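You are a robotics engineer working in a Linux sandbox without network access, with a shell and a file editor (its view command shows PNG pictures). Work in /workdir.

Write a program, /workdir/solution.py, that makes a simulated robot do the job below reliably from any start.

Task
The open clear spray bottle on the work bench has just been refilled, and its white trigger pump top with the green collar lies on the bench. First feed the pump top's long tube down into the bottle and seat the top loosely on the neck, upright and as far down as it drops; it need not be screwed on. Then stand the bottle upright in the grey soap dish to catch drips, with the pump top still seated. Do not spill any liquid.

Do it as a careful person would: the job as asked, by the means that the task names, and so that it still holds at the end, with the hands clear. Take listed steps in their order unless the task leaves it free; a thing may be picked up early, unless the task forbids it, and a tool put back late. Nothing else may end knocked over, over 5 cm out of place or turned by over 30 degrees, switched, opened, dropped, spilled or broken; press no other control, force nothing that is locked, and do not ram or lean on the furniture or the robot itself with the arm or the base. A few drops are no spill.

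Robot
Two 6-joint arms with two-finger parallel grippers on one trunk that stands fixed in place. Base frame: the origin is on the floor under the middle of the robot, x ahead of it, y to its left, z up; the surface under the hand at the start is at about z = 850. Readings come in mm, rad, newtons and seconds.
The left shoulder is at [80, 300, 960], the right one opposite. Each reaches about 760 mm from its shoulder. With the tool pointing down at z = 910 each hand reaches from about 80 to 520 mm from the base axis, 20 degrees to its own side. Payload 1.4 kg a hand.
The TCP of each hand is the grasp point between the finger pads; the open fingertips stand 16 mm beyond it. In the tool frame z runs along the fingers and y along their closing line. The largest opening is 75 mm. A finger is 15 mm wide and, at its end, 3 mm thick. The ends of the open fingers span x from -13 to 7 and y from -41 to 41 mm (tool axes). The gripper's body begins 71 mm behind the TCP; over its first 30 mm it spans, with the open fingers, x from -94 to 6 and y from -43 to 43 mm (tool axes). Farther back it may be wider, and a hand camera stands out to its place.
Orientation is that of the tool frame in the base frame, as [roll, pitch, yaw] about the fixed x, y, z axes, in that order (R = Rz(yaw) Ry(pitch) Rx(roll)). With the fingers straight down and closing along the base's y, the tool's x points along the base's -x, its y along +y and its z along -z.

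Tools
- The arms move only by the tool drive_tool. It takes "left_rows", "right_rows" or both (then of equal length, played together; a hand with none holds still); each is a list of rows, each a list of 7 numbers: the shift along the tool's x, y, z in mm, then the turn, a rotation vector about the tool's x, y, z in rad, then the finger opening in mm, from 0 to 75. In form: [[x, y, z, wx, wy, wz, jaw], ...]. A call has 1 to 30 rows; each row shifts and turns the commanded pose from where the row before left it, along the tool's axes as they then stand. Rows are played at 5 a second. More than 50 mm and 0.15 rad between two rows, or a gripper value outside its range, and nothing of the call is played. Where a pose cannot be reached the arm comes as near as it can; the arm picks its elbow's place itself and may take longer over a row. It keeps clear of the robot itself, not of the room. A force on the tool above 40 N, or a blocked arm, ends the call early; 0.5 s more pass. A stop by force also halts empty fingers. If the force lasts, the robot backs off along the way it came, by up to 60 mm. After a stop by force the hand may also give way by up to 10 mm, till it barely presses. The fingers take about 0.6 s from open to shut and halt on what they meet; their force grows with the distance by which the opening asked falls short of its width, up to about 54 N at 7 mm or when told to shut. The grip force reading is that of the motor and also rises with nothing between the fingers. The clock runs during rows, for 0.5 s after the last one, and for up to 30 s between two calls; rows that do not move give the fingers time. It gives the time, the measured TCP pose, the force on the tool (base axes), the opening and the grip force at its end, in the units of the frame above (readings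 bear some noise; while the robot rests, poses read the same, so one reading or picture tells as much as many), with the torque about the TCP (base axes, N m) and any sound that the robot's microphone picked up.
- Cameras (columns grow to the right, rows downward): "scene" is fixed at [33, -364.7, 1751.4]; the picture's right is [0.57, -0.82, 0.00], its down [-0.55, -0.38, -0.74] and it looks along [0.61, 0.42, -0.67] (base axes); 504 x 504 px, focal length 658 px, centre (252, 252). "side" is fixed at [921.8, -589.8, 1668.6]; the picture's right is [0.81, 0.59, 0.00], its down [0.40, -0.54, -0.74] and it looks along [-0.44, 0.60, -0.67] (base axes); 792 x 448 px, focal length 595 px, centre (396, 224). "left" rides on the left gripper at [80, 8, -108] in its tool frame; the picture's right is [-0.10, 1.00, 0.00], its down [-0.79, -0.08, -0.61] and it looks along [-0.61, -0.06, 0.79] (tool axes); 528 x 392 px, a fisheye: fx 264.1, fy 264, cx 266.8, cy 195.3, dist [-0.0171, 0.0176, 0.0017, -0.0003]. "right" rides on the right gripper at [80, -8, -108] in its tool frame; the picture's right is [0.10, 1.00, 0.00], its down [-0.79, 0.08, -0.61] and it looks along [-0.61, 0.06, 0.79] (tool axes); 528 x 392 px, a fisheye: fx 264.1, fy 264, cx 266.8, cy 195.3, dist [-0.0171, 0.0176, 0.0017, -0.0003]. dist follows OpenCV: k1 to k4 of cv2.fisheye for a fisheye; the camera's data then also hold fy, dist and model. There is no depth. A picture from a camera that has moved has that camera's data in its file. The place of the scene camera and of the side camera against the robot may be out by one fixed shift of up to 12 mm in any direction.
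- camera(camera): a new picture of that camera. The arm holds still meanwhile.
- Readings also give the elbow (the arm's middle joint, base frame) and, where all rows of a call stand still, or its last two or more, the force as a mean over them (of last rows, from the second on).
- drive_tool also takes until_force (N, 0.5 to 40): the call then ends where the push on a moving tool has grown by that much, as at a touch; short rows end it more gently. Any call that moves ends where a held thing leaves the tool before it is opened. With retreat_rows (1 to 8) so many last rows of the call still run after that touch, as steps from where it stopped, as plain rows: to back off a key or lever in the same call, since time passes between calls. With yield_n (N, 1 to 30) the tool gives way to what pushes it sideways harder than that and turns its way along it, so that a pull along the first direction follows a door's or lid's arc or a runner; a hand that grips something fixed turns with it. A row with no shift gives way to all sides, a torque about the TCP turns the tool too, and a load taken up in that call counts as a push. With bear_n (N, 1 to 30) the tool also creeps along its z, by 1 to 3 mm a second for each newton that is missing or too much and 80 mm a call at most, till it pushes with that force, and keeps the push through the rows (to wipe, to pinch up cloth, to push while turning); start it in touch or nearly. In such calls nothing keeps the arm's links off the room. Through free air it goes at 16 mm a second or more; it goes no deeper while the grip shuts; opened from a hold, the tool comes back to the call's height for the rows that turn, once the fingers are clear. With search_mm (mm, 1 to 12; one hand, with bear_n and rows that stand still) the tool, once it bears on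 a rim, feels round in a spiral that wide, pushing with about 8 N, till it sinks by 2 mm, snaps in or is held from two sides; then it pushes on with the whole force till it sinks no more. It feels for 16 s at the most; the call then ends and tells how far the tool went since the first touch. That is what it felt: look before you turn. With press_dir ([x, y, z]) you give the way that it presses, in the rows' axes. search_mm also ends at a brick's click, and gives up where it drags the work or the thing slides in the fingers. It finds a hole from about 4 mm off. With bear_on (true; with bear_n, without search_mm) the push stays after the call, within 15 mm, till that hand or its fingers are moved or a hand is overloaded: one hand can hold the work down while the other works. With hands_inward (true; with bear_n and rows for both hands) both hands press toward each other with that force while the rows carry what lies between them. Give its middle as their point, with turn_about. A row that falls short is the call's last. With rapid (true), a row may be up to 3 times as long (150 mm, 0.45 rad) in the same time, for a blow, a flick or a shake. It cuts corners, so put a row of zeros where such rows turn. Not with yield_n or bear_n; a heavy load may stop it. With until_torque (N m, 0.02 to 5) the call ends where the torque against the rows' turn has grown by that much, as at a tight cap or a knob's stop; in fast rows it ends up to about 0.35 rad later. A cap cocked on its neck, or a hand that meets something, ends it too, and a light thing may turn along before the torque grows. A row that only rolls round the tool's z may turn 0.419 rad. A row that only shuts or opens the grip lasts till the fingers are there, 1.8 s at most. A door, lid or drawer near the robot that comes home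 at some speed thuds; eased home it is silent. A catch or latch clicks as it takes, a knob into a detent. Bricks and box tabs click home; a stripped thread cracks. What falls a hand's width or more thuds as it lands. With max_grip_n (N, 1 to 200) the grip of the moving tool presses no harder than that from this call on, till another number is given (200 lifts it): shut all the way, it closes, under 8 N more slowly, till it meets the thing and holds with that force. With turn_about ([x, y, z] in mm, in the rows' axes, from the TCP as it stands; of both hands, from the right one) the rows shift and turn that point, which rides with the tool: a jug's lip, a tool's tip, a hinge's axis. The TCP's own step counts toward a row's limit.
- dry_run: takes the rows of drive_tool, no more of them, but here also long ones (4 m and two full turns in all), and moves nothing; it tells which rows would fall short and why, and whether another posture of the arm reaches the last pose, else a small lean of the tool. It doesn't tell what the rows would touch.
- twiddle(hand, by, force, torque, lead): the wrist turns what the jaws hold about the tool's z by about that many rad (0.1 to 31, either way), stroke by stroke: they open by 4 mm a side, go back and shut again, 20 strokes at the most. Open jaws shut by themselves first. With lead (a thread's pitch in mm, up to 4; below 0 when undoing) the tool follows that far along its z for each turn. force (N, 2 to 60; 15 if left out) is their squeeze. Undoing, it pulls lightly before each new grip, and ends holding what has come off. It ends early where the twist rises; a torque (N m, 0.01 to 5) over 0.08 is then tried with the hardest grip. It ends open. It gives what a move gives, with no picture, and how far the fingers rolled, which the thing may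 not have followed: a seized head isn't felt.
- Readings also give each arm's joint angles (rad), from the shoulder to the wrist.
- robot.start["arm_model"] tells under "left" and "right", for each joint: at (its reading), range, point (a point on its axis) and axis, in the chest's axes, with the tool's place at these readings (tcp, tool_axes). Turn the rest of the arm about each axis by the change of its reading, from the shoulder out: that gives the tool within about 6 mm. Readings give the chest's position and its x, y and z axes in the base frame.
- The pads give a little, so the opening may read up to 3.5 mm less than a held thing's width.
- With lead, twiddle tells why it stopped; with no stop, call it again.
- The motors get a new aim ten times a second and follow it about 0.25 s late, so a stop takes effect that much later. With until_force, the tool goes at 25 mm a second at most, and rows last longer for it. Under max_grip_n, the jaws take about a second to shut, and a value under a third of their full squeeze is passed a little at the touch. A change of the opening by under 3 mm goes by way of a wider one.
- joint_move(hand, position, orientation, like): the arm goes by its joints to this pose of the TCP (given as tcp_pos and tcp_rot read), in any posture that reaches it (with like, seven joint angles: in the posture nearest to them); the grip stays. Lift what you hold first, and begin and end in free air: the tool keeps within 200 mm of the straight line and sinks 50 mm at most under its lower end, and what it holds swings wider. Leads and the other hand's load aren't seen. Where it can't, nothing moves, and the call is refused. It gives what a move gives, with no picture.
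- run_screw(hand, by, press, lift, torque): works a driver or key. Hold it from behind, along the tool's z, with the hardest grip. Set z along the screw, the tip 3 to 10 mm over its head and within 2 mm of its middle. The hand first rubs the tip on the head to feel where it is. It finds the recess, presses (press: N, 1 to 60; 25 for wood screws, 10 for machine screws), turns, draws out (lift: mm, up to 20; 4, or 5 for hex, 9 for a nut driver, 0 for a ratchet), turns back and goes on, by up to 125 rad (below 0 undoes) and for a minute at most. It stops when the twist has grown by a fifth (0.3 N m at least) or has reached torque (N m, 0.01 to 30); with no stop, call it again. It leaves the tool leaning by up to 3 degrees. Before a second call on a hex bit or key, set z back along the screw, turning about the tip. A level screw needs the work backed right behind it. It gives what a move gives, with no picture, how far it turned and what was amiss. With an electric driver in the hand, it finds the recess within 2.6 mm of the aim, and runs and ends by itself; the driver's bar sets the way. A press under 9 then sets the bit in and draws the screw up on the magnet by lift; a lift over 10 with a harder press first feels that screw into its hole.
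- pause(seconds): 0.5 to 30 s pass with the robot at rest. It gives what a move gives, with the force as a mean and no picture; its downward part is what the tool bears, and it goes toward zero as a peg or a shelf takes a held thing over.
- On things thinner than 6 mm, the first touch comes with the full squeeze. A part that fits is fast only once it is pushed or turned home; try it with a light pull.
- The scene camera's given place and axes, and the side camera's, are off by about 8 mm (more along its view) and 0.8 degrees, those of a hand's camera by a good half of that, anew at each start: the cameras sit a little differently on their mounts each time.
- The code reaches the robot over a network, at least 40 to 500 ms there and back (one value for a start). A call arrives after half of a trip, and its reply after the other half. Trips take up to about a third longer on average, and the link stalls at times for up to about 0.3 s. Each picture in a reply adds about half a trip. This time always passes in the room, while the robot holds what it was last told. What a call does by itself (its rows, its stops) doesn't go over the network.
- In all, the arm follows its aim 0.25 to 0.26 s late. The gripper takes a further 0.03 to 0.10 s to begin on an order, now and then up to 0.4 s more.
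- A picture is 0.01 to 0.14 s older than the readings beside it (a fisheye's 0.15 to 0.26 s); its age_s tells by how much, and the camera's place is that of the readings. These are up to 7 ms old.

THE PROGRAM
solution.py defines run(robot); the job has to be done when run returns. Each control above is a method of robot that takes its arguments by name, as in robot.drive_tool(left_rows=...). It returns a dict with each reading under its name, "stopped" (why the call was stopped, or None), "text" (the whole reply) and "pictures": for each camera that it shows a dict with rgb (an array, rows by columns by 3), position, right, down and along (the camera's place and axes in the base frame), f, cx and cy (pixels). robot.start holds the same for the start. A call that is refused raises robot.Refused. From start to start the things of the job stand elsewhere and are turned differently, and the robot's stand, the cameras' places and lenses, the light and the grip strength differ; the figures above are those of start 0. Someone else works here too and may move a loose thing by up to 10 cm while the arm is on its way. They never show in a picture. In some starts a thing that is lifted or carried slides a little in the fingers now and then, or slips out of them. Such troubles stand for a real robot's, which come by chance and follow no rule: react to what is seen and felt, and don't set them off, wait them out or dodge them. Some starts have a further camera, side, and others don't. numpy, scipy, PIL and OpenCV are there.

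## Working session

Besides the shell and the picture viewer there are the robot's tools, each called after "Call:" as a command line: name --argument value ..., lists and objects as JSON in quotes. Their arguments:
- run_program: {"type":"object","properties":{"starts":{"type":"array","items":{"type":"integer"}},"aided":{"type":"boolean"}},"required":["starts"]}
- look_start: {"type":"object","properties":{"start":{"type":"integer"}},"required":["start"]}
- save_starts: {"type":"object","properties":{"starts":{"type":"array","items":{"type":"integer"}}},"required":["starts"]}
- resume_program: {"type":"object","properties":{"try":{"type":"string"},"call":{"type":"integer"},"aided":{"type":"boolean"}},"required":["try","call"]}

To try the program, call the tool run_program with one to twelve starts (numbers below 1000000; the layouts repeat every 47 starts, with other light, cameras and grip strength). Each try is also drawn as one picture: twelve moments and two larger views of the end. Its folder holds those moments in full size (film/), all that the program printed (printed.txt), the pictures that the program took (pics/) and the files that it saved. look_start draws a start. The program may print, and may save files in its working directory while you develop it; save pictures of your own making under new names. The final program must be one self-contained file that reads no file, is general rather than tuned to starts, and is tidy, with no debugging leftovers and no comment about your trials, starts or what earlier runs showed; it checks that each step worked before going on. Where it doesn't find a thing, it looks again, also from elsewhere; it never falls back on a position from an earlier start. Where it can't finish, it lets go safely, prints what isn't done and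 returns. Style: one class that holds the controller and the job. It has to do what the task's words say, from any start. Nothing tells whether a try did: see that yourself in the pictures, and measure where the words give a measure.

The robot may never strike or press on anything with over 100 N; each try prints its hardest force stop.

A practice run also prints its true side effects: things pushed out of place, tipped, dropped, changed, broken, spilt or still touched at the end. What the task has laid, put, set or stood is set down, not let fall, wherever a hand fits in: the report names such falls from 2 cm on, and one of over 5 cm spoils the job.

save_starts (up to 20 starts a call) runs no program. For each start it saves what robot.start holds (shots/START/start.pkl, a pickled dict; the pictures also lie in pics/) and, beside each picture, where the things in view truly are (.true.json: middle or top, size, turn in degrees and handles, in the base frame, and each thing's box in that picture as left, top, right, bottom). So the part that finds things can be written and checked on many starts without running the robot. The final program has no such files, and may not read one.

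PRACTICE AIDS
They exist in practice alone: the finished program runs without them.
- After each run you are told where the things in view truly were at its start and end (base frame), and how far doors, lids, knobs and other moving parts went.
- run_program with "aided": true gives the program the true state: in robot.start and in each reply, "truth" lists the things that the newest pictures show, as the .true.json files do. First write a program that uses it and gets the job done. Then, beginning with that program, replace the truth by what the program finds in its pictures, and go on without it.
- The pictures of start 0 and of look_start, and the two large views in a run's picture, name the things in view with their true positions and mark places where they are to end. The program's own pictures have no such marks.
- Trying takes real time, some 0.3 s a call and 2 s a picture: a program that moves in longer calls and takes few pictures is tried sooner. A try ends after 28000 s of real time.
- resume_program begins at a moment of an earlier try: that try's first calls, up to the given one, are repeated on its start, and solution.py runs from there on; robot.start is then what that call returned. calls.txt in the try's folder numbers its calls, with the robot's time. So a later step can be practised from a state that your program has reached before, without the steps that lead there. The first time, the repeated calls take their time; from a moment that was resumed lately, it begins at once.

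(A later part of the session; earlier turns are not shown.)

```bash
cd /workdir/dev; cat parts/10_head.py parts/12_shapes.py parts/20_arm.py parts/24_move.py
```

```text
"""Seat a trigger pump top on its spray bottle, then stand the bottle in the soap dish.

Poses are 4 x 4 matrices in the base frame, in mm. A "read" pose is what the motors
report; all other poses are true ones, corrected by a calibration from the hand cameras.
A "hold" is the pose of a thing in the tool frame.
"""
from collections import namedtuple
from functools import cache

import cv2
import numpy as np
from numpy.linalg import inv, norm
from scipy import ndimage
from scipy.spatial import KDTree
from scipy.spatial.distance import cdist
from scipy.spatial.transform import Rotation

BENCH = 850.0
UP = np.array([0.0, 0.0, 1.0])
SIDE = {"left": 1.0, "right": -1.0}
OTHER = {"left": "right", "right": "left"}

# The arm: links from the shoulder out, the wrist in the tool frame, and for each joint the
# range that is used, its stiffness (N m per rad) and how far friction makes it trail (rad).
LINKS = np.array([264.0, 252.3, 74.0])
WRIST = np.array([-44.0, 0.0, -166.4])
JOINT_LOW = np.array([-1.4, -0.65, 0.2, -1.29, -1.53, -2.06])
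JOINT_HIGH = np.array([1.4, 2.05, 2.6, 1.77, 1.53, 2.06])
STIFFNESS = np.array([80.0, 80.0, 80.0, 10.0, 10.0, 10.0])
FRICTION = np.radians([0.2, 0.5, 0.4, 0.4, 0.35, 0.3])
FINGERTIPS = np.array([[6.2, -39.2, 16.0], [6.2, 39.2, 16.0]])
OPEN = 75.0
GRIP_FORCE = 18.0
LONG_LEAD = 38.0
STANDOFF = 70.0
HOVER = 30.0
CARRY_HEIGHTS = np.array([15.0, 42.0, 70.0, 110.0, 160.0])
Plan = namedtuple("Plan", "thing hand grip goal cost")

# Places of the right camera, mirrored for the left: position, heading, pitch and roll.
CALIBRATION_LOOKS = [
    ((220, -440, 1100), 20, 42, 0), ((200, -430, 1250), 5, 40, -40),
    ((170, -300, 1270), 20, 34, 0), ((250, -250, 1300), 15, 25, 50),
    ((260, -170, 1200), 25, 45, 40), ((230, -130, 1080), -15, 35, 0),
    ((220, -220, 1130), 10, 35, -50)]
SURVEY_LOOKS = [
    ((240, -135, 1170), 0, 58, 0), ((210, -260, 1050), 12, 42, 0), ((210, -410, 1160), 22, 54, 0)]
FURTHER_LOOKS = [
    ((230, -320, 1200), -22, 56, 0), ((200, -150, 1120), 0, 76, 0),
    ((320, -180, 1290), 10, 54, 0), ((200, -400, 1120), 10, 74, 0)]

# Heights on the bottle, in the dish and on the pump top, whose origin is the middle of its
# collar, with the nozzle toward +x. SEATED is that origin's height on the bottle.
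WAIST, RIM, SEATED = 171.0, 238.0, 233.0
DISH_FLOOR = 9.0
COLLAR_EDGE, TUBE_TIP = -11.5, -217.0
FULL_DEPTH = RIM - SEATED - TUBE_TIP
# How the top rests on its nozzle and on either side: height, pitch and roll.
TOP_RESTS = [(49, -11, 0), (18, 6, 90), (18, 6, -90)]
WEIGHT = {"bottle": 2.6, "top": 0.3}
WIDTH = {"bottle": 42.5, "top": 32.0}
OPENING = {"bottle": OPEN, "top": 56.0}

# Each part is a stack of rings: height, half length, half width, squareness, shift along x.
# The head and the nozzle are stacked along x and shifted along z instead.
RINGS = {
    "body": [(0, 33.6, 19.6, 3, 0), (5, 36.3, 20.5, 3.2, 0), (40, 42.8, 21.5, 3.4, 0),
             (80, 47.2, 23.5, 3.3, 0), (110, 45.8, 26, 2.8, 0), (130, 42.8, 25.4, 2.7, 0),
             (145, 34.8, 23.6, 2.4, 0), (160, 22.3, 21.3, 2, 0)],
    "waist": [(160, 21.6, 21.6, 2, 0), (182, 22.2, 22.2, 2, 0), (194, 21.6, 21.6, 2, 0),
              (201, 20.2, 20.2, 2, 0), (207, 17.6, 17.6, 2, 0), (211, 14.4, 14.4, 2, 0)],
    "neck": [(216, 13.7, 13.7, 2, 0), (236, 14.1, 14.1, 2, 0)],
    "dish": [(0.5, 46, 28.5, 4, 0), (8, 53, 35.6, 4.3, 0), (22.3, 61, 44, 4.5, 0)],
    "collar": [(-10.7, 16.9, 16.9, 2, 0), (10, 16.7, 16.7, 2, 0), (12, 15.6, 15.6, 2, 0)],
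    "tube": [(-217, 2.4, 2.4, 2, 6), (-170, 2.4, 2.4, 2, 2.4), (-110, 2.2, 2.2, 2, 0),
             (-28, 2, 2, 2, 0)],
    "head": [(-39.5, 5, 6, 2.5, 31), (-32, 13.5, 9.5, 3, 37), (-21, 20, 12, 3, 38),
             (0, 23, 12.3, 3, 34), (15, 19, 12, 3, 35.6), (28, 14, 10.7, 3, 39),
             (44, 9.5, 10, 3, 41)],
    "nozzle": [(45, 8.5, 8.5, 3, 41), (54, 7.7, 7.7, 3, 41), (57, 4.3, 4.3, 2.5, 41)]}
CLOSED_ENDS = {"body": (1, 0), "waist": (0, 0), "neck": (0, 0), "tube": (1, 0)}
# The shapes that are fitted to pictures, and what each part counts toward a match.
SHAPES = {"bottle": {"body": 1, "waist": 0.5, "neck": 0.3}, "dish": {"dish": 1},
          "top": {"collar": 1, "tube": 1, "head": 0.2, "nozzle": 0.2},
          "cap": {"collar": 1, "head": 0.3, "nozzle": 0.3}}
GREEN_PARTS = ["collar", "nozzle"]
# The round stretches of bottle and top: a map, the span of its values, the heights and the rings.
ROUND = {"bottle": ("tint", (-0.03, 0.08), range(185, 236), RINGS["waist"] + RINGS["neck"]),
         "top": ("green", (0, 0.06), range(-16, -3), RINGS["collar"])}

# For a first search: points of each thing, the map that they are looked up in, and a weight.
CIRCLE = np.array([(np.cos(a), np.sin(a), 0) for a in np.arange(8) * np.pi / 4])
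PROBES = {
    "bottle": [(np.outer([135, 160, 180, 200, 215], UP), "bluish", 1),
               (CIRCLE * 22 + 15 * UP, "blue", 1)],
    "dish": [(CIRCLE * 35 + 15 * UP, "bluish", 1.2), (CIRCLE * 35 + 15 * UP, "blue", -0.7),
             (CIRCLE * 90 + 15 * UP, "bluish", -1)],
    "top": [(np.vstack([np.eye(3), -np.eye(3)]) * 10, "greenish", 1)],
    "tube": [(np.outer(np.arange(-205, -30, 15), UP), "thin", 1)],
    "head": [([(52, 0, 41)], "spot", 1), ([(-28, 0, 38), (20, 0, 42), (36, 0, 40)], "pale", 1)]}

# The doubt about a pose that is searched for, refined or held: mm along the base's axes and
# degrees about its own. A held thing may also have pivoted (degrees) or slid down (mm).
SPREAD = {"bottle": (10, 10, 4, 0.5, 0.5, 15), "dish": (10, 10, 1, 0, 0, 15),
          "top": (5, 5, 5, 4, 4, 12)}
FINE_SPREAD = {"bottle": (4, 4, 1, 0.1, 0.1, 2), "dish": (4, 4, 0.4, 0, 0, 5),
               "top": (2, 2, 2, 1, 1, 1.5)}
HOLD_SPREAD = {"bottle": (3, 3, 5, 2, 2, 2), "top": (4, 4, 4, 2, 4, 4), "cap": (3, 3, 3, 0.3, 1, 2)}
PIVOTS = [0, 12, -12, 25, -25, 40, -40, 55, -55, 70, -70, 85, -85]
SLIDES = [0, 15, 30, 45]
FAIR_MATCH, CLEAR_MATCH = 0.38, 0.62
SHADOW = {"bottle": 70, "dish": 20, "top": 25}

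# For keeping clear: balls (x, y, z, radius) that cover the hand, one finger and the things.
BALLS = {
    "hand": [(x, y, -88, 26) for x in (-18, -70) for y in (-20, 20)]
    + [(-44, 0, -128, 33), (10, 0, -113, 12), (40, 0, -113, 12), (77, 0, -111, 20)],
    "finger": [(-1, 2, 8, 8), (-8, 4, -10, 13), (-10, 7, -34, 16), (-34, 6, -34, 13),
               (-12, 11, -58, 18), (-45, 10, -56, 18), (-80, 6, -66, 15)],
    "bottle": [(x, 0, z, 28) for x in (-22, 22) for z in (28, 60, 92, 124)]
    + [(0, 0, 160, 25), (0, 0, 190, 24), (0, 0, 223, 17)],
    "dish": [(x, y, 0, 26) for x in (-40, 0, 40) for y in (-22, 22)],
    "top": [(0, 0, 0, 19), (-19, 0, 38, 21), (14, 0, 38, 19), (45, 0, 41, 13), (34, 0, 10, 8),
            (41, 0, -14, 8)] + [(0, 0, z, 5) for z in range(-214, -20, 20)]}

FOREARM = np.vstack([np.linspace((1, 0, 0), (0, 1, 0), 6), (0, 0, 1)])


class SprayBottleJob:
    """The controller and the job. A step that fails raises RuntimeError."""

    def __init__(self, robot):
        self.robot = robot
        self.reading = robot.start
        self.command = {hand: self.read_pose(hand) for hand in SIDE}
        self.jaw = {hand: OPEN for hand in SIDE}
        self.load = {hand: 0.0 for hand in SIDE}
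        self.start_joints = {hand: self.read_joints(hand) for hand in SIDE}
        self.joint_error = {hand: np.zeros(6) for hand in SIDE}
        self.base_error = {hand: np.zeros(3) for hand in SIDE}
        self.mount_error = {hand: np.eye(4) for hand in SIDE}
        self.unblocked = {}
        self.random = np.random.default_rng(0)
        self.surfaces = {part: self.surface(part) for part in RINGS}
        self.where = {}
        self.bench_edge = 0.0
        self.clutter = np.zeros((0, 4))
        self.holder = self.held = self.grip = self.taken_from = None
        self.holds = {}
        self.way_out = {}
        self.setbacks = 0

    # ---------------------------------------------------------------- geometry

    @staticmethod
    def frame(position=(0, 0, 0), turn=(0, 0, 0)):
        """The pose with this position and rotation vector."""
        pose = np.eye(4)
        pose[:3, :3] = cv2.Rodrigues(np.array(turn, float))[0]
        pose[:3, 3] = position
        return pose

    @staticmethod
    def turned(axis, degrees):
        """Turns about the axis "x", "y" or "z", as poses."""
        a, b = {"x": (1, 2), "y": (2, 0), "z": (0, 1)}[axis]
        angle = np.radians(degrees)
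        pose = np.zeros(np.shape(angle) + (4, 4)) + np.eye(4)
        pose[..., a, a] = pose[..., b, b] = np.cos(angle)
        pose[..., b, a], pose[..., a, b] = np.sin(angle), -np.sin(angle)
        return pose

    @staticmethod
    def shifted(pose, shift):
        change = np.zeros(np.shape(shift)[:-1] + (4, 4))
        change[..., :3, 3] = shift
        return pose + change

    def raised(self, pose, height):
        return self.shifted(pose, np.multiply.outer(height, UP))

    def backed(self, pose, distance):
        return self.shifted(pose, -np.asarray(distance)[..., None] * pose[..., :3, 2])

    def aimed(self, position, heading, pitch, roll=0.0):
        """Tool poses whose fingers point along a heading, pitched down and rolled (degrees)."""
        axes = self.turned("z", heading) @ self.turned("y", 90 + pitch) @ self.turned("z", roll)
        return self.shifted(axes, position)

    @staticmethod
    def placed(pose, points):
        return np.asarray(points, float) @ pose[:3, :3].T + pose[:3, 3]

    @staticmethod
    def turn_of(pose):
        return Rotation.from_matrix(pose[:3, :3]).as_rotvec()

    @staticmethod
    def heading_of(vector):
        return np.degrees(np.arctan2(vector[1], vector[0]))

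    @staticmethod
    def tilt_of(pose):
        return np.degrees(np.arccos(np.clip(pose[2, 2], -1, 1)))

    @staticmethod
    def combinations(*choices):
        """One array for each list of choices; together they run through all combinations."""
        return np.reshape(np.meshgrid(*choices), (len(choices), -1))

    def apart(self, a, b):
        """The distance and the angle between two poses."""
        step = inv(a) @ b
        return norm(step[:3, 3]), norm(self.turn_of(step))

    # -------------------------------------------------------------- kinematics

    @staticmethod
    def arm_root(hand):
        return np.array([60.0, 300.0 * SIDE[hand], 960.0])

    def joints(self, hand, read):
        """Joint angles of read poses; out of reach, the elbow comes out straight."""
        x, y, z = np.moveaxis(read[..., :3, :] @ np.r_[WRIST, 1] - self.arm_root(hand), -1, 0)
        swing = np.arctan2(y, x)
        axes = self.turned("z", -np.degrees(swing)) @ read
        lean = (np.arctan2(axes[..., 0, 2], axes[..., 2, 2]) + 1) % (2 * np.pi) - 1
        upper, fore, last = LINKS
        out, rise = np.hypot(x, y) - 20 - last * np.sin(lean), z - last * np.cos(lean)
        cosine = np.clip((out**2 + rise**2 - upper**2 - fore**2) / (2 * upper * fore), -1, 1)
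        elbow = np.arccos(cosine)
        shoulder = np.arctan2(out, rise) - np.arctan2(fore * np.sin(elbow), upper + fore * cosine)
        return np.stack([swing, shoulder, elbow, lean - shoulder - elbow,
                         np.arcsin(np.clip(axes[..., 1, 2], -1, 1)),
                         np.arctan2(axes[..., 1, 0], axes[..., 1, 1])], axis=-1)

    def arm_points(self, hand, joints):
        """The elbow, the joint after it and the wrist."""
        swing, leans = joints[..., :1], np.cumsum(joints[..., 1:4], -1)
        out, rise = 20 + np.cumsum(LINKS * np.sin(leans), -1), np.cumsum(LINKS * np.cos(leans), -1)
        return self.arm_root(hand) + np.stack([out * np.cos(swing), out * np.sin(swing), rise], -1)

    def forward(self, hand, joints):
        """The read pose of these joint angles."""
        swing, shoulder, elbow, bend, sway, roll = np.moveaxis(np.degrees(joints), -1, 0)
        axes = (self.turned("z", swing) @ self.turned("y", shoulder + elbow + bend)
                @ self.turned("x", -sway) @ self.turned("z", roll))
        wrist = self.arm_points(hand, joints)[..., 2, :]
        return self.shifted(axes, wrist - axes[..., :3, :3] @ WRIST)

    def pose_at(self, hand, joints):
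        """The true pose at these read joint angles."""
        return self.shifted(self.forward(hand, joints + self.joint_error[hand]),
                            self.base_error[hand])

    def joints_for(self, hand, pose):
        """The read joint angles at which the tool truly has this pose."""
        return (self.joints(hand, self.shifted(pose, -self.base_error[hand]))
                - self.joint_error[hand])

    def slack(self, hand, poses):
        """How far the tightest joint stays from its end; negative if a pose is out of reach."""
        joints = self.joints_for(hand, poses)
        reach_left = 0.37 * (joints[..., 2] ** 2 - JOINT_LOW[2] ** 2)
        return np.minimum(np.minimum(joints - JOINT_LOW, JOINT_HIGH - joints).min(-1), reach_left)

    def read_pose(self, hand):
        turn = Rotation.from_euler("xyz", self.reading[hand + "_tcp_rot"]).as_rotvec()
        return self.frame(self.reading[hand + "_tcp_pos"], turn)

    def read_joints(self, hand):
        return self.joints(hand, self.read_pose(hand))

    def pose(self, hand):
        return self.pose_at(hand, self.read_joints(hand))

    def gap(self, hand):
        return self.reading[hand + "_finger_gap"]

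    def bearing(self, hand, pose):
        return self.heading_of(pose[:3, 3] - self.arm_root(hand))

    def eye_pose(self, hand, eye, heading, pitch, roll=0.0):
        """The tool pose that puts the hand's camera at this place."""
        return self.aimed(eye, heading, pitch, roll) @ self.frame((-80, -8 * SIDE[hand], 108))

    def mirrored_look(self, hand, look):
        (x, y, z), heading, pitch, roll = look
        sign = -SIDE[hand]
        return self.eye_pose(hand, (x, sign * y, z), sign * heading, pitch, sign * roll)

    # ------------------------------------------------------------------ motion

    @staticmethod
    def eased(steps):
        """Shares of a way that begin and end gently, none longer than one of so many steps."""
        even = np.linspace(0, 1, int(1.4 * steps) + 2)[1:]
        return 0.2 * even + 0.8 * even**2 * (3 - 2 * even)

    def line(self, start, end, step, turn):
        """Poses along a straight line, at most so many mm and rad apart."""
        steps = max(np.divide(self.apart(start, end), (step, turn)))
        whole_turn, whole_shift = self.turn_of(inv(start) @ end), (end - start)[:3, 3]
        return [self.shifted(start @ self.frame(turn=whole_turn * share), whole_shift * share)
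                for share in (self.eased(steps) if steps > 1 else [1])]

    def arc(self, hand, start, end, step):
        """Joint angles along a straight line between two postures, about so many mm apart."""
        poses = self.forward(hand, np.linspace(start, end, 5))
        distance, angle = np.sum([self.apart(a, b) for a, b in zip(poses, poses[1:])], axis=0)
        return start + np.outer(self.eased(max(distance, 330 * angle) / step), end - start)

    def sag(self, hand, joints):
        """How far the soft joints give under the hand's load."""
        heights = self.forward(hand, joints + np.eye(7, 6) / 1000)[:, 2, 3]
        return (heights[:6] - heights[6]) * self.load[hand] / STIFFNESS

    def aim_for(self, hand, joints):
        return self.forward(hand, np.clip(joints + self.sag(hand, joints), JOINT_LOW, JOINT_HIGH))

    def commands(self, hand, postures, lag=0.0):
        """Read poses that lead the arm through postures, ahead by its friction and its sag.

        A long lead is taken back at the end, since an arm that rests far from its command
        counts as blocked.
        """
        path, before = [self.command[hand]], self.read_joints(hand)
        for joints in postures:
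            way = np.clip((joints - before) / 0.015, -1, 1)
            lag, before = lag + np.maximum(FRICTION - lag * np.sign(way), 0) * way, joints
            path += self.line(path[-1], self.aim_for(hand, joints + lag), 49, 0.148)
        if self.apart(path[-1], self.forward(hand, before))[0] > LONG_LEAD:
            path += [path[-1]] + self.line(path[-1], self.aim_for(hand, before), 49, 0.148)
        return path[1:]

    def renew_command(self, hand):
        """After a move that was cut short the command is unknown: give one that holds the arm."""
        self.command[hand] = goal = self.aim_for(hand, self.read_joints(hand))
        self.reading = self.robot.joint_move(
            hand=hand, position=goal[:3, 3].tolist(), like=list(self.reading[hand + "_joint angles"]),
            orientation=Rotation.from_matrix(goal[:3, :3]).as_euler("xyz").tolist())

    def drive(self, paths, rest=1):
        """Play read poses for one or both hands."""
        count = max(len(path) for path in paths.values()) + rest
        for first in range(0, count, 30):
            rows, command = {hand + "_rows": [] for hand in paths}, dict(self.command)
            for hand, path in paths.items():
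                for index in range(first, min(first + 30, count)):
                    pose = path[index] if index < len(path) else command[hand]
                    step, command[hand] = inv(command[hand]) @ pose, pose
                    row = np.r_[step[:3, 3], self.turn_of(step), self.jaw[hand]]
                    rows[hand + "_rows"].append(row.tolist())
            self.reading = self.robot.drive_tool(**rows, max_grip_n=GRIP_FORCE)
            self.command, stopped = command, self.reading["stopped"]
            cut_short = stopped or "out of reach" in self.reading["text"]
            for hand in paths if cut_short else ():
                self.attempt(self.renew_command, hand)
            self.follow_hand()
            if stopped:
                raise RuntimeError(f"a move was stopped: {stopped}")
            if cut_short:
                return

    def follow_hand(self):
        for thing, hold in self.holds.items():
            self.where[thing] = self.pose(self.holder) @ hold

    def slide(self, hand, *goals, step=18.0):
        """Go straight through poses, allowing for how far the joints now trail their command."""
        now, poses = self.read_joints(hand), [self.pose(hand)]
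        for goal in goals:
            poses += self.line(poses[-1], goal, step, step / 250)
        lag = self.joints(hand, self.command[hand]) - now - self.sag(hand, now)
        self.drive({hand: self.commands(hand, self.joints_for(hand, np.array(poses[1:])), lag)})

    def settle(self, hand, goal, within=2.0, step=18.0, tries=4):
        """Go straight to a pose and correct until the tool is there."""
        for _ in range(tries):
            distance, angle = self.apart(self.pose(hand), goal)
            if distance < within and angle < 0.008 + 0.004 * within:
                return
            self.slide(hand, goal, step=step)

    def bear(self, hand, load):
        """Aim at where the hand now is, so that it bears this load (N) and presses on nothing."""
        self.load[hand] = load
        goal = self.commands(hand, [self.read_joints(hand)])[-1]
        self.drive({hand: self.line(self.command[hand], goal, 10, 0.04)})

    def set_jaw(self, hand, opening):
        self.jaw[hand] = opening
        self.drive({hand: []}, rest=2)

    # ----------------------------------------------------------- keeping clear

    @staticmethod
    def balls(name, poses):
        balls = np.array(BALLS[name], float)
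        moved = np.column_stack([balls[:, :3], np.ones(len(balls))]) @ np.swapaxes(poses, -1, -2)
        moved[..., 3] = balls[:, 3]
        return moved

    def arm_balls(self, hand, poses, opening=None):
        """Balls that cover the forearm and the hand; with no opening given, also what it holds."""
        forearm = FOREARM @ self.arm_points(hand, self.joints_for(hand, poses))
        balls = [np.insert(forearm, 3, 42, axis=-1), self.balls("hand", poses)]
        if opening is None and hand == self.holder:
            balls += [self.balls(thing, poses @ hold) for thing, hold in self.holds.items()]
        for side in (1, -1):
            shift = side * (opening or self.gap(hand)) / 2
            finger = self.shifted(np.diag([1, side, 1, 1]), (0, shift, 0))
            balls.append(self.balls("finger", poses @ finger))
        return np.concatenate(balls, -2)

    def obstacles(self, without=()):
        """Balls for the clutter and for the loose things that are not held."""
        return np.vstack([self.clutter] + [self.balls(thing, pose) for thing, pose in self.where.items()
                                           if thing not in without and thing not in self.holds])

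    def all_obstacles(self, hand):
        """The obstacles together with the other arm."""
        return np.vstack([self.obstacles(), self.arm_balls(OTHER[hand], self.pose(OTHER[hand]))])

    @staticmethod
    def gaps(balls, others):
        """For each ball, the space between it and the nearest of the others."""
        distances, nearest = KDTree(others[:, :3]).query(balls[..., :3], k=4)
        return (distances - others[nearest, 3]).min(-1) - balls[..., 3]

    def clearance(self, hand, poses, obstacles, opening=None):
        """The arm's distance from the obstacles, and its height over the bench."""
        balls = self.arm_balls(hand, poses, opening)
        return self.gaps(balls, obstacles).min(-1), (balls[..., 2] - balls[..., 3]).min(-1) - BENCH

    def travel(self, hand, goal):
        """Go to a pose by the shortest way that keeps clear, over at most two stopovers."""
        start, obstacles = self.pose(hand), self.all_obstacles(hand)
        stops = [self.mirrored_look(hand, look) for look in SURVEY_LOOKS + CALIBRATION_LOOKS[:4]]
        for pose in (start, goal):
            inward = -self.turned("z", self.bearing(hand, pose))[:3, 0]
            stops += [self.backed(pose, 60)] + [
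                self.shifted(pose, back * inward + rise * UP) for back, rise
                in ((0, 80), (0, 170), (40, 280), (70, 0), (70, 110), (150, 40), (150, 200))]
        joints = self.joints_for(hand, np.array([start, goal] + stops)).clip(JOINT_LOW, JOINT_HIGH)
        poses = self.pose_at(hand, joints)
        costs = cdist(joints, joints) * 100 + cdist(poses[:, :3, 3], poses[:, :3, 3]) + 30
        if hand == self.holder:
            costs += 3 * np.maximum(self.bench_edge + 90 - poses[:, 0, 3], 0)
        between = range(2, len(joints))
        routes = sorted([(0, 1)] + [(0, a, 1) for a in between]
                        + [(0, a, b, 1) for a in between for b in between if a != b],
                        key=lambda route: costs[route[:-1], route[1:]].sum())
        room_at_ends = np.minimum(*self.clearance(hand, poses[:2], obstacles))

        @cache
        def leeway(a, b):
            postures = np.linspace(joints[a], joints[b], int(costs[a, b] / 20) + 3)
            room = np.minimum(*self.clearance(hand, self.pose_at(hand, postures), obstacles))
            wanted = (room_at_ends + 120 * cdist(postures, joints[:2]) - 5).min(1, initial=30)
            return (room - wanted).min()

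        for shortfall in (0, 15):
            for route in routes:
                legs = list(zip(route, route[1:]))
                if all(leeway(a, b) > -shortfall for a, b in legs):
                    step = 36 if hand == self.holder else 47
                    postures = [self.arc(hand, joints[a], joints[b], step) for a, b in legs]
                    return self.drive({hand: self.commands(hand, np.vstack(postures))})
        raise RuntimeError(f"the {hand} arm has no clear way")
```

```bash
cd /workdir/dev; cat parts/28_cal.py parts/30_see.py
```

```text
    # ----------------------------------------------------------------- cameras

    def look(self, hand):
        """A new picture of a hand's camera, with the camera's true pose."""
        view = dict(self.robot.camera(camera=hand)["pictures"][hand])
        axes = Rotation.from_matrix(np.column_stack([view["right"], view["down"], view["along"]]))
        read = self.read_pose(hand)
        view.update(hand=hand, joints=self.joints(hand, read),
                    mount=inv(read) @ self.frame(view["position"], axes.as_rotvec()))
        view["pose"] = self.camera_pose(view)
        return view

    def camera_pose(self, view, play=0.0):
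        hand = view["hand"]
        return self.pose_at(hand, view["joints"] + play) @ view["mount"] @ self.mount_error[hand]

    @staticmethod
    def stretch(view, angle):
        return 1 + sum(k * angle ** (2 * i + 2) for i, k in enumerate(view["dist"]))

    def project(self, view, points):
        """Pixels of points in a fisheye picture."""
        local = (np.asarray(points, float) - view["pose"][:3, 3]) @ view["pose"][:3, :3]
        radius = np.hypot(local[..., 0], local[..., 1]) + 1e-9
        angle = np.arctan2(radius, local[..., 2])
        scale = (angle * self.stretch(view, np.minimum(angle, 1.5)) / radius)[..., None]
        return local[..., :2] * scale * [view["f"], view["fy"]] + [view["cx"], view["cy"]]

    # ------------------------------------------------------------- calibration

    def find_gripper(self, views):
        """Mask the gripper, which is dark in all of a hand's pictures, and return its tips."""
        stack = np.array([cv2.GaussianBlur(view["rgb"].max(2).astype(np.float32), (0, 0), 0.6)
                          for view in views])
        steady = np.median(stack / np.percentile(stack, 70, axis=(1, 2), keepdims=True), axis=0)
        view = views[0]
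        dark = cv2.morphologyEx(np.uint8(steady < 0.6), cv2.MORPH_CLOSE, np.ones((15, 15)))
        self.unblocked[view["hand"]] = 1 - cv2.dilate(dark, np.ones((7, 7)))
        tips = []
        for guess in self.project({**view, "pose": view["mount"]}, FINGERTIPS):
            left, top = guess.astype(int) - 25
            patch = cv2.resize(steady[top:top + 60, left:left + 50], None, fx=4, fy=4,
                               interpolation=cv2.INTER_CUBIC)
            labels, _ = ndimage.label(patch < np.percentile(patch, [3, 70]).mean())
            rows, columns = np.nonzero(labels == 1 + np.bincount(labels.ravel())[1:].argmax())
            apex = columns[rows <= rows.min() + 5].mean()
            tips.append([left + (apex + 0.5) / 4 - 0.5, top + rows.min() / 4 - 0.5])
        return np.array(tips)

    def features(self, view):
        """Rays (camera axes) and descriptors of keypoints, found in an upright panorama."""
        def direction(column, row):
            around, up = column / 330 - 1.5, row / 330 - 1.3
            return np.stack([np.cos(up) * np.cos(around), np.cos(up) * np.sin(around),
                             np.sin(up)], axis=-1)

        rays = direction(*np.meshgrid(np.arange(990), np.arange(660)))
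        pixels = self.project(view, view["pose"][:3, 3] + rays).astype(np.float32)
        grey = cv2.GaussianBlur(view["rgb"].mean(2), (0, 0), 0.7)
        grey = np.uint8(np.clip(grey * 140 / np.percentile(grey, 70), 0, 255))
        panorama = cv2.remap(grey, pixels, None, cv2.INTER_CUBIC, borderMode=cv2.BORDER_REPLICATE)
        mask = cv2.remap(self.unblocked[view["hand"]], pixels, None, cv2.INTER_NEAREST)
        sift = cv2.SIFT_create(nfeatures=900, contrastThreshold=0.015, enable_precise_upscale=True)
        found = sift.detect(panorama, cv2.erode(mask, np.ones((13, 13))))
        upright = {key.pt: cv2.KeyPoint(*key.pt, key.size, 0, key.response, key.octave)
                   for key in found if key.size < 14}
        keys, descriptors = sift.compute(panorama, list(upright.values()))
        if len(keys) < 2:
            return np.zeros((2, 3)), np.zeros((2, 128))
        rays = direction(*np.array([key.pt for key in keys]).T) @ view["pose"][:3, :3]
        return rays, np.sqrt(descriptors / descriptors.sum(1, keepdims=True))

    def match_features(self, views):
        """For each match between two pictures: their two indices and the two rays."""
        features = [self.features(view) for view in views]
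        pairs, rays = [], []
        for i, (rays_i, descriptors_i) in enumerate(features):
            for j, (rays_j, descriptors_j) in enumerate(features[:i]):
                distance = np.sqrt(np.maximum(2 - 2 * descriptors_i @ descriptors_j.T, 0))
                partner, ranked = distance.argmin(1), np.sort(distance, axis=1)
                good = ((distance.argmin(0)[partner] == np.arange(len(partner)))
                        & (ranked[:, 0] < np.minimum(0.75 * ranked[:, 1], 0.35)))
                pairs += [(i, j)] * good.sum()
                rays += zip(rays_i[good], rays_j[partner[good]])
        return np.array(pairs), np.array(rays)

    def set_errors(self, errors):
        """Adopt joint offsets and camera mount errors. The TCP reads true at the start pose."""
        for hand, values in zip(SIDE, errors.reshape(2, 12)):
            start = self.start_joints[hand]
            self.joint_error[hand] = values[:6]
            self.mount_error[hand] = self.frame(values[6:9], values[9:])
            self.base_error[hand] = (self.forward(hand, start)
                                     - self.forward(hand, start + values[:6]))[:3, 3]

    def calibrate(self, views):
        """Find the errors with which rays to the same features meet and the fingertips fit."""
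        own = {hand: [view for view in views if view["hand"] == hand] for hand in SIDE}
        tips = {hand: self.find_gripper(own[hand]) for hand in SIDE}
        pairs, rays = self.match_features(views)
        count = len(pairs)
        arm = np.r_[np.radians([0.2, 0.2, 0.2, 3, 3, 3]), 3, 3, 6, np.radians([0.4, 0.4, 0.4])]
        play = np.radians([0.12, 0.06, 0.06, 0.06, 0.06, 0.06])
        spread = np.r_[arm, arm, np.tile(play, len(views))]

        def misfit(scaled):
            errors = scaled * spread
            self.set_errors(errors[:24])
            poses = np.array([self.camera_pose(view, wobble) for view, wobble
                              in zip(views, errors[24:].reshape(-1, 6))])[pairs]
            world = np.einsum("nkij,nkj->nki", poses[..., :3, :3], rays)
            normals = np.cross((poses[:, 1, :3, 3] - poses[:, 0, :3, 3])[:, None], world)
            skew = (normals[:, 0] * world[:, 1]).sum(1) / norm(normals, axis=(1, 2))
            parts = [skew * views[0]["f"]]
            for hand, (view, *_) in own.items():
                mounted = {**view, "pose": view["mount"] @ self.mount_error[hand]}
                parts.append((self.project(mounted, FINGERTIPS) - tips[hand]).ravel())
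            return np.concatenate(parts)

        scaled, unit = np.zeros(len(spread)), np.eye(len(spread))
        for tolerance in (15, 6, 3, 1.5, 0.8, 0.5, 0.5):
            residual = misfit(scaled)
            slope = np.column_stack([misfit(scaled + 0.01 * axis) - residual for axis in unit]) * 100
            step = np.zeros(len(spread))
            for _ in range(5):
                trust = 1 / (1 + ((residual + slope @ step)[:count] / tolerance) ** 2)
                weighted = slope.T * np.r_[trust / max(tolerance, 0.7) ** 2, np.full(8, 11.0)]
                step = -np.linalg.solve(weighted @ slope + unit, weighted @ residual + scaled)
            scaled += step
        agreeing = (np.abs(misfit(scaled)[:count]) < 1).sum()
        for view, wobble in zip(views, (scaled * spread)[24:].reshape(-1, 6)):
            view["pose"] = self.camera_pose(view, wobble)
        return agreeing

    # -------------------------------------------------------------- perception

    @staticmethod
    def surface(part):
        """A grid of points and normals on a part."""
        rings = np.array(RINGS[part], float)
        lids, (first, last) = rings[[0, -1]] * [1, 0.7, 0.7, 1, 1], CLOSED_ENDS.get(part, (1, 1))
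        rings = np.vstack([lids[:first], rings, lids[1:1 + last]])
        run = np.r_[0, np.cumsum(np.ceil(np.hypot(*np.diff(rings[:, :2], axis=0).T) / 1.5))]
        height, length, width, square, shift = (
            np.interp(np.arange(run[-1] + 1), run, values)[:, None] for values in rings.T)
        angle = np.linspace(0, 2 * np.pi, 17 if part == "tube" else 81)
        radius = (abs(np.cos(angle)) ** square + abs(np.sin(angle)) ** square) ** (-1 / square)
        points = np.stack([shift + length * radius * np.cos(angle),
                           width * radius * np.sin(angle), height + 0 * angle], axis=-1)
        normals = np.cross(np.gradient(points, axis=1), np.gradient(points, axis=0))
        grid = np.stack([points, normals / norm(normals, axis=-1, keepdims=True)], 2)
        return grid[..., ::-1] if part in ("head", "nozzle") else grid

    def maps(self, view):
        """Colour evidence. Bottle, tube and dish are all a little bluer than bench and walls."""
        if "maps" not in view:
            unblocked = self.unblocked[view["hand"]] > 0
            colour = cv2.GaussianBlur(np.float32(view["rgb"]), (0, 0), 0.8)
            colour /= np.median(colour[unblocked], axis=0)
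            red, green, blue = np.log(colour + 0.2).transpose(2, 0, 1)
            tint = blue - (red + green) / 2
            greenness = np.minimum(green - red, 2.5 * (green - blue))
            greenish = np.clip((greenness - 0.1) / 0.15, 0, 1) * (tint > -0.05)
            spot = cv2.dilate(greenish, np.ones((7, 7)))
            ridge = cv2.morphologyEx(tint, cv2.MORPH_TOPHAT, np.ones((13, 13))) * (1 - spot)
            dark = np.uint8((colour.max(2) < 0.35) & (greenness < 0.1) & (tint < 0.06))
            view["maps"] = {
                "tint": tint, "green": greenness / 5, "greenish": greenish, "spot": spot,
                "free": np.float32(unblocked & (cv2.dilate(dark, np.ones((3, 3))) == 0)),
                "pale": np.clip(tint / 0.03, 0, 1),
                "bluish": np.clip((tint - 0.02) / 0.03, 0, 1) * (tint < 0.45),
                "blue": np.clip((tint - 0.13) / 0.05, 0, 1) * (tint < 0.45),
                "thin": cv2.dilate(np.clip((ridge - 0.02) / 0.02, 0, 1), np.ones((5, 5)))}
        return view["maps"]

    def sample(self, view, name, pixels):
        """A map's values at pixels; zero outside the picture."""
        return ndimage.map_coordinates(self.maps(view)[name], [pixels[..., 1], pixels[..., 0]],
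                                       order=1)

    def rate(self, probes, views, places, turns):
        """How well the colours at a thing's probes fit, for many places or many turns."""
        rating = 0
        for points, name, weight in PROBES[probes]:
            points = np.asarray(points, float) @ np.swapaxes(turns, -1, -2) + places[..., None, :]
            hits, seen = 0, 0
            for view in views:
                pixels = self.project(view, points)
                free = self.sample(view, "free", pixels)
                hits, seen = hits + free * self.sample(view, name, pixels), seen + free
            rating += weight * hits.mean(-1) / np.maximum(seen.mean(-1), 2)
        return rating

    def behind_bottle(self, view, points):
        eye, balls = view["pose"][:3, 3], self.balls("bottle", self.where["bottle"])
        rays, centres = points[:, None] - eye, balls[:, :3] - eye
        share = (rays * centres).sum(2, keepdims=True) / (rays * rays).sum(2, keepdims=True)
        return (norm(rays * share.clip(0, 1) - centres, axis=2) < balls[:, 3] + 9).any(1)

    def shows_dish(self, view):
        points = self.placed(self.where["dish"], CIRCLE * 40 + 20 * UP)
        free = self.sample(view, "free", self.project(view, points))
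        return (free * ~self.behind_bottle(view, points)).mean() > 0.8

    def outline(self, part, view, pose):
        """Points on a part's silhouette in a picture: in its own axes, as pixels, and inward."""
        grid = self.surfaces[part]
        eye = self.placed(inv(pose), view["pose"][:3, 3])
        facing = ((eye - grid[:, :, 0]) * grid[:, :, 1]).sum(-1)
        found = []
        for cells, values in ((grid, facing), (grid.swapaxes(0, 1), facing.T)):
            flips = values[:-1] * values[1:] < 0
            before, after = values[:-1][flips, None, None], values[1:][flips, None, None]
            found.append((cells[:-1][flips] * after - cells[1:][flips] * before) / (after - before))
        found, nearest = np.concatenate(found), 80 if part == "tube" else 0
        points, normals = found[norm(found[:, 0] - eye, axis=1) > nearest].swapaxes(0, 1)
        pixels = self.project(view, self.placed(pose, points))
        inward = self.project(view, self.placed(pose, points - 0.1 * normals)) - pixels
        inward /= norm(inward, axis=1, keepdims=True)
        _, keep = np.unique((pixels - 2 * inward) // 3 @ [1, 4096], return_index=True)
        return points[keep], pixels[keep], inward[keep]

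    def edge_profiles(self, part, view, pixels, inward, offsets):
        """How clearly a part's colour begins at each offset from its outline, and could at best."""
        where = pixels[:, None] + inward[:, None] * offsets[:, None]
        colour = self.sample(view, "green" if part in GREEN_PARTS else "tint", where)
        free = self.sample(view, "free", where)

        def farther_in(values, distance):
            return ndimage.shift(values, (0, -2 * distance), order=0, mode="nearest")

        outside = farther_in(ndimage.uniform_filter1d(colour, 5), -3)
        contrast = farther_in(colour, 1 if part == "tube" else 2) - outside
        rise = np.gradient(colour, offsets, axis=1)
        strength = np.maximum(rise, 0) / np.hypot(ndimage.maximum_filter1d(rise, 9), 0.005)
        strength *= np.clip((contrast - 0.008) / 0.017, 0, 1)
        if part in GREEN_PARTS:
            free, plain = farther_in(free, 3), 1
        else:
            plain = np.clip((0.08 - abs(outside)) / 0.04, 0, 1) * (contrast > -0.02)
        return strength * free * (0.15 + 0.85 * plain), free * (0.35 + 0.65 * plain)

    def sway(self, view, place):
        """Three shifts by which a place may seem off in a picture: across, up and along the sight."""
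        sight = place - view["pose"][:3, 3]
        distance = norm(sight)
        axes = self.aimed(place, self.heading_of(sight), -np.degrees(np.arcsin(sight[2] / distance)))
        return (axes[:3, :3] * (np.array([1.5, 1, 0]) + distance * np.array([3, 3, 30]) / 1000)).T

    def fit(self, shape, views, start, spread):
        """The pose near start at which an outline best follows the edges, and its match (0 to 1)."""
        doubts = np.array([np.diag(spread[:3]), np.diag(np.radians(spread[3:]))]
                          + [self.sway(view, start[:3, 3]) for view in views])
        guess, pose = np.zeros((len(doubts), 3)), start
        for reach in (45, 15, 6):
            offsets = np.arange(-reach - 3, reach + 3.1, 0.5)
            profiles, slopes, owners = [], [], []
            for index, view in enumerate(views, 2):
                seen = self.shifted(pose, guess[index] @ doubts[index])
                for part in SHAPES[shape]:
                    points, pixels, inward = self.outline(part, view, seen)
                    nudged = self.project(view, self.placed(seen, points) + np.eye(3)[:, None] / 10)
                    slope = np.zeros((len(points),) + guess.shape)
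                    slope[:, 0] = slope[:, index] = 10 * ((nudged - pixels) * inward).sum(2).T
                    slope[:, 1] = np.cross(points, slope[:, 0] @ seen[:3, :3])
                    slopes.append(np.einsum("kij,nkj->nki", doubts, slope).reshape(-1, guess.size))
                    strength, free = self.edge_profiles(part, view, pixels, inward, offsets)
                    if part == "dish":
                        hidden = self.behind_bottle(view, self.placed(seen, points))
                        strength[hidden], free[hidden] = 0, free[hidden] / 4
                    profiles.append((strength, free))
                    owners += [part] * len(points)
            (strength, free), slope = np.concatenate(profiles, axis=1), np.concatenate(slopes)
            step = self.best_step(strength, offsets, slope, guess.ravel(), reach / 45)
            guess += step.reshape(-1, 3)
            pose = self.shifted(pose @ self.frame(turn=step[3:6] @ doubts[1]), step[:3] @ doubts[0])
        near = np.abs(offsets - (slope @ step)[:, None]) < 0.8
        strength, free, owners = (strength * near).max(1), (free * near).max(1), np.array(owners)
        member = np.array([owners == part for part in SHAPES[shape]])
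        weights = (np.minimum(member @ free, 40) + 5) * list(SHAPES[shape].values())
        return pose, np.average(member @ strength / (member @ free + 3), weights=weights)

    def best_step(self, strength, offsets, slope, guess, doubt):
        """The step that lays most outline points on edges: a narrowing search, then a polish."""
        useful = strength.max(1) > 0.1
        strength, slope, step = strength[useful] ** 2, slope[useful], np.zeros(len(guess))
        if len(slope) < 5:
            return step
        doubt = np.eye(len(step)) * doubt**2
        for _ in range(10):
            steps = self.random.multivariate_normal(step, doubt, 300, method="cholesky")
            shifts = steps @ slope.T
            width = max(np.median(shifts.std(0)) / 2, 0.5)
            table = ndimage.gaussian_filter1d(strength, 2 * width) * np.hypot(1, width)
            table[:, [0, -1]] = 0
            cells = np.clip(2 * (shifts - offsets[0]) + 0.5, 0, len(offsets) - 1).astype(int)
            merit = table[np.arange(len(table)), cells].sum(1) - ((guess + steps) ** 2).sum(1)
            best = steps[np.argsort(merit)[-40:]]
            doubt = 0.8 * (best - step).T @ (best - step) / 40 + 0.1 * doubt
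            step = best.mean(0)
        for width in (2.5, 2, 1.5, 1.5, 1.2, 1.2):
            pull = strength ** 2 * np.exp(-0.5 * ((offsets - (slope @ step)[:, None]) / width) ** 2)
            mass = pull.sum(1) + 1e-9
            weighted = slope.T * mass / (mass + 1)
            step = np.linalg.solve(weighted @ slope + 2 * np.eye(len(step)),
                                   weighted @ (pull @ offsets / mass) - 2 * guess)
        return step

    def first_guesses(self, thing, views, place):
        """Poses from which to fit a thing that seems to be at a place."""
        if thing != "top":
            return self.shifted(self.turned("z", np.arange(0, 180, 45)), place)
        nearby = place + np.mgrid[-8:9:2, -8:9:2, -8:9:2].reshape(3, -1).T
        place = nearby[self.rate("top", views, nearby, np.eye(3)).argsort()[-40:]].mean(0)
        turns = Rotation.random(16000, self.random).as_matrix()
        turns = turns[place[2] + TUBE_TIP * turns[:, 2, 2] > BENCH - 12]
        rating, guesses = self.rate("tube", views, place, turns), []
        for _ in range(2):
            turn = turns[rating.argmax()]
            rating[turns[:, :, 2] @ turn[:, 2] > 0.98] = 0
            rolled = turn @ self.turned("z", np.arange(0, 360, 10))[:, :3, :3]
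            fitness = ndimage.uniform_filter1d(self.rate("head", views, place, rolled), 3, mode="wrap")
            guesses.append(self.frame(place, self.turn_of(rolled[fitness.argmax()])))
        return guesses

    def search(self, thing, views, low, high):
        """Poses and matches for the likeliest places of a thing between two corners."""
        places = np.mgrid[tuple(slice(a, b + 1, 9.0) for a, b in zip(low, high))].reshape(3, -1).T
        if thing == "top":
            green = sum(self.sample(view, "spot", self.project(view, places)) for view in views)
            places = places[green.argsort()[-8000:]]
        rating, found = self.rate(thing, views, places, np.eye(3)), []
        for _ in range(4):
            if rating.max() < 0.3 or any(match > CLEAR_MATCH for _, match in found):
                break
            place = places[rating.argmax()]
            rating[norm(places - place, axis=1) < 45] = 0
            found += [self.fit(thing, views, guess, SPREAD[thing])
                      for guess in self.first_guesses(thing, views, place)]
        return found

    def note(self, thing, found):
        """Adopt the best of some poses and matches, if it is good enough."""
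        pose, match = max(found, key=lambda entry: entry[1], default=(None, 0))
        if match > FAIR_MATCH:
            self.where[thing] = pose
            if thing == self.held:
                change = inv(self.pose(self.holder)) @ pose @ inv(self.holds[thing])
                self.holds = {part: change @ hold for part, hold in self.holds.items()}
                self.follow_hand()
        return match > FAIR_MATCH

    def locate(self, thing, views, low=(230, -650, BENCH), high=(900, 550, BENCH)):
        """Find a loose thing where it was last seen, or else between two corners."""
        found = []
        if thing in self.where:
            found.append(self.fit(thing, views, self.where[thing], SPREAD[thing]))
        if not found or found[0][1] < CLEAR_MATCH:
            found += self.search(thing, views, low, high)
        return self.note(thing, found)

    def shape_of(self, thing):
        return "cap" if thing == "top" and self.tube_depth() > 120 else thing

    def confirm(self, thing, views, refine=True):
        """Check that a loose thing is still where it was, and refine its pose."""
        shape, before = self.shape_of(thing), self.where[thing]
        pose, match = self.fit(shape, views, before, SPREAD[thing])
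        distance, angle = self.apart(pose, before)
        if match < FAIR_MATCH or distance > 12 or angle > 0.35:
            raise RuntimeError(f"the {thing} is not seen where it was")
        if refine:
            self.where[thing] = self.fit(shape, views, before, FINE_SPREAD[thing])[0]

    def grip_has_changed(self):
        return abs(self.gap(self.holder) - WIDTH[self.held]) > 4.5

    def has_slipped(self):
        distance, angle = self.apart(inv(self.holds[self.held]), self.grip)
        return distance > 16 or angle > 0.35 or self.grip_has_changed()

    def check_hold(self, views):
        """Measure how the held thing now sits between the fingers, where it may slide or pivot."""
        thing, tool, found = self.held, self.pose(self.holder), []
        shape, may_have_slid = self.shape_of(thing), thing == "bottle" or self.grip_has_changed()
        if self.gap(self.holder) < 15:
            raise RuntimeError(f"the {thing} has slipped from the fingers")
        for pivot, slide in self.combinations(PIVOTS if shape == "top" else [0],
                                              SLIDES if may_have_slid else [0]).T:
            start = tool @ self.turned("y", pivot) @ self.holds[thing] @ self.frame(-slide * UP)
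            pose, match = self.fit(shape, views, start, HOLD_SPREAD[shape])
            found.append((pose, match - abs(pivot) / 1200))
            if match > CLEAR_MATCH:
                break
        if not self.note(thing, found):
            raise RuntimeError(f"the {thing} is not seen in the fingers")
        if thing == "bottle" and self.has_slipped():
            raise RuntimeError("the bottle has slid down in the fingers")

    def mirror_line(self, thing, view, side):
        """How far to the side of its expected place a round stretch's axis is seen."""
        name, values, heights, rings = ROUND[thing]
        axis = self.placed(self.where[thing], np.outer(heights, UP))
        points = axis[:, None] + np.outer(np.arange(-180, 181) / 5, side)
        colour = self.sample(view, name, self.project(view, points)).clip(*values)
        rise = ndimage.gaussian_filter(colour, (1.2, 3), order=(0, 1))
        rise /= np.hypot(rise, 0.002)
        rows, middles, leeway = np.ogrid[:len(heights), 120:241, -8:9]
        radii = np.int32(5 * np.interp(heights, *np.transpose(rings)[:2]))[rows] + leeway
        paired = np.maximum(rise[rows, middles - radii], 0) * np.maximum(-rise[rows, middles + radii], 0)
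        offsets = np.arange(-60, 61) / 5
        return offsets[(paired.sum((0, 2)) / np.hypot(offsets, 9)).argmax()]

    def sight_neck(self):
        """Correct the neck's place against the collar by what each camera sees across its sight."""
        sides, offsets = [], []
        for view in self.look_with_both():
            side = np.cross(UP, (self.where["top"] - view["pose"])[:3, 3])
            sides.append(side / norm(side))
            neck, collar = (self.mirror_line(thing, view, sides[-1]) for thing in ("bottle", "top"))
            offsets.append(neck - collar)
        correction = np.linalg.lstsq(sides, offsets, rcond=0.2)[0].clip(-6, 6)
        self.where["bottle"] = self.shifted(self.where["bottle"], correction)
        return correction

    def pooled(self, views, name, points):
        """A map's values at points, view by view, masked where a view does not show them."""
        pixels = [self.project(view, points) for view in views]
        return np.ma.array([self.sample(view, name, at) for view, at in zip(views, pixels)],
                           mask=[self.sample(view, "free", at) < 0.99
                                 for view, at in zip(views, pixels)])

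    def find_bench_edge(self, views):
        """The bench begins where the green of the cabinet under it ends."""
        points = np.moveaxis(np.mgrid[200:640:5.0, -400:300:10.0, BENCH:BENCH + 1], 0, -1)[:, :, 0]
        green = np.ma.median(self.pooled(views, "green", points), axis=(0, 2))
        self.bench_edge = points[(green[:-4] - green[4:]).argmax() + 2, 0, 0]

    def map_clutter(self, views):
        """Whatever else stands on the bench: columns that look coloured from all sides."""
        places = np.mgrid[self.bench_edge + 60:900:25, -650:551:25, BENCH + 12:BENCH + 240:25]
        balls = np.insert(np.moveaxis(places, 0, -1), 3, 18, axis=-1)
        tint = abs(self.pooled(views, "tint", balls[..., :3]))
        solid = (tint.count(0) >= 4) & (tint.min(0).filled(0) > 0.02)
        for thing, pose in self.where.items():
            solid &= self.gaps(balls, self.balls(thing, pose)) > SHADOW[thing]
        self.clutter = balls[np.logical_and.accumulate(solid, axis=2)]
```

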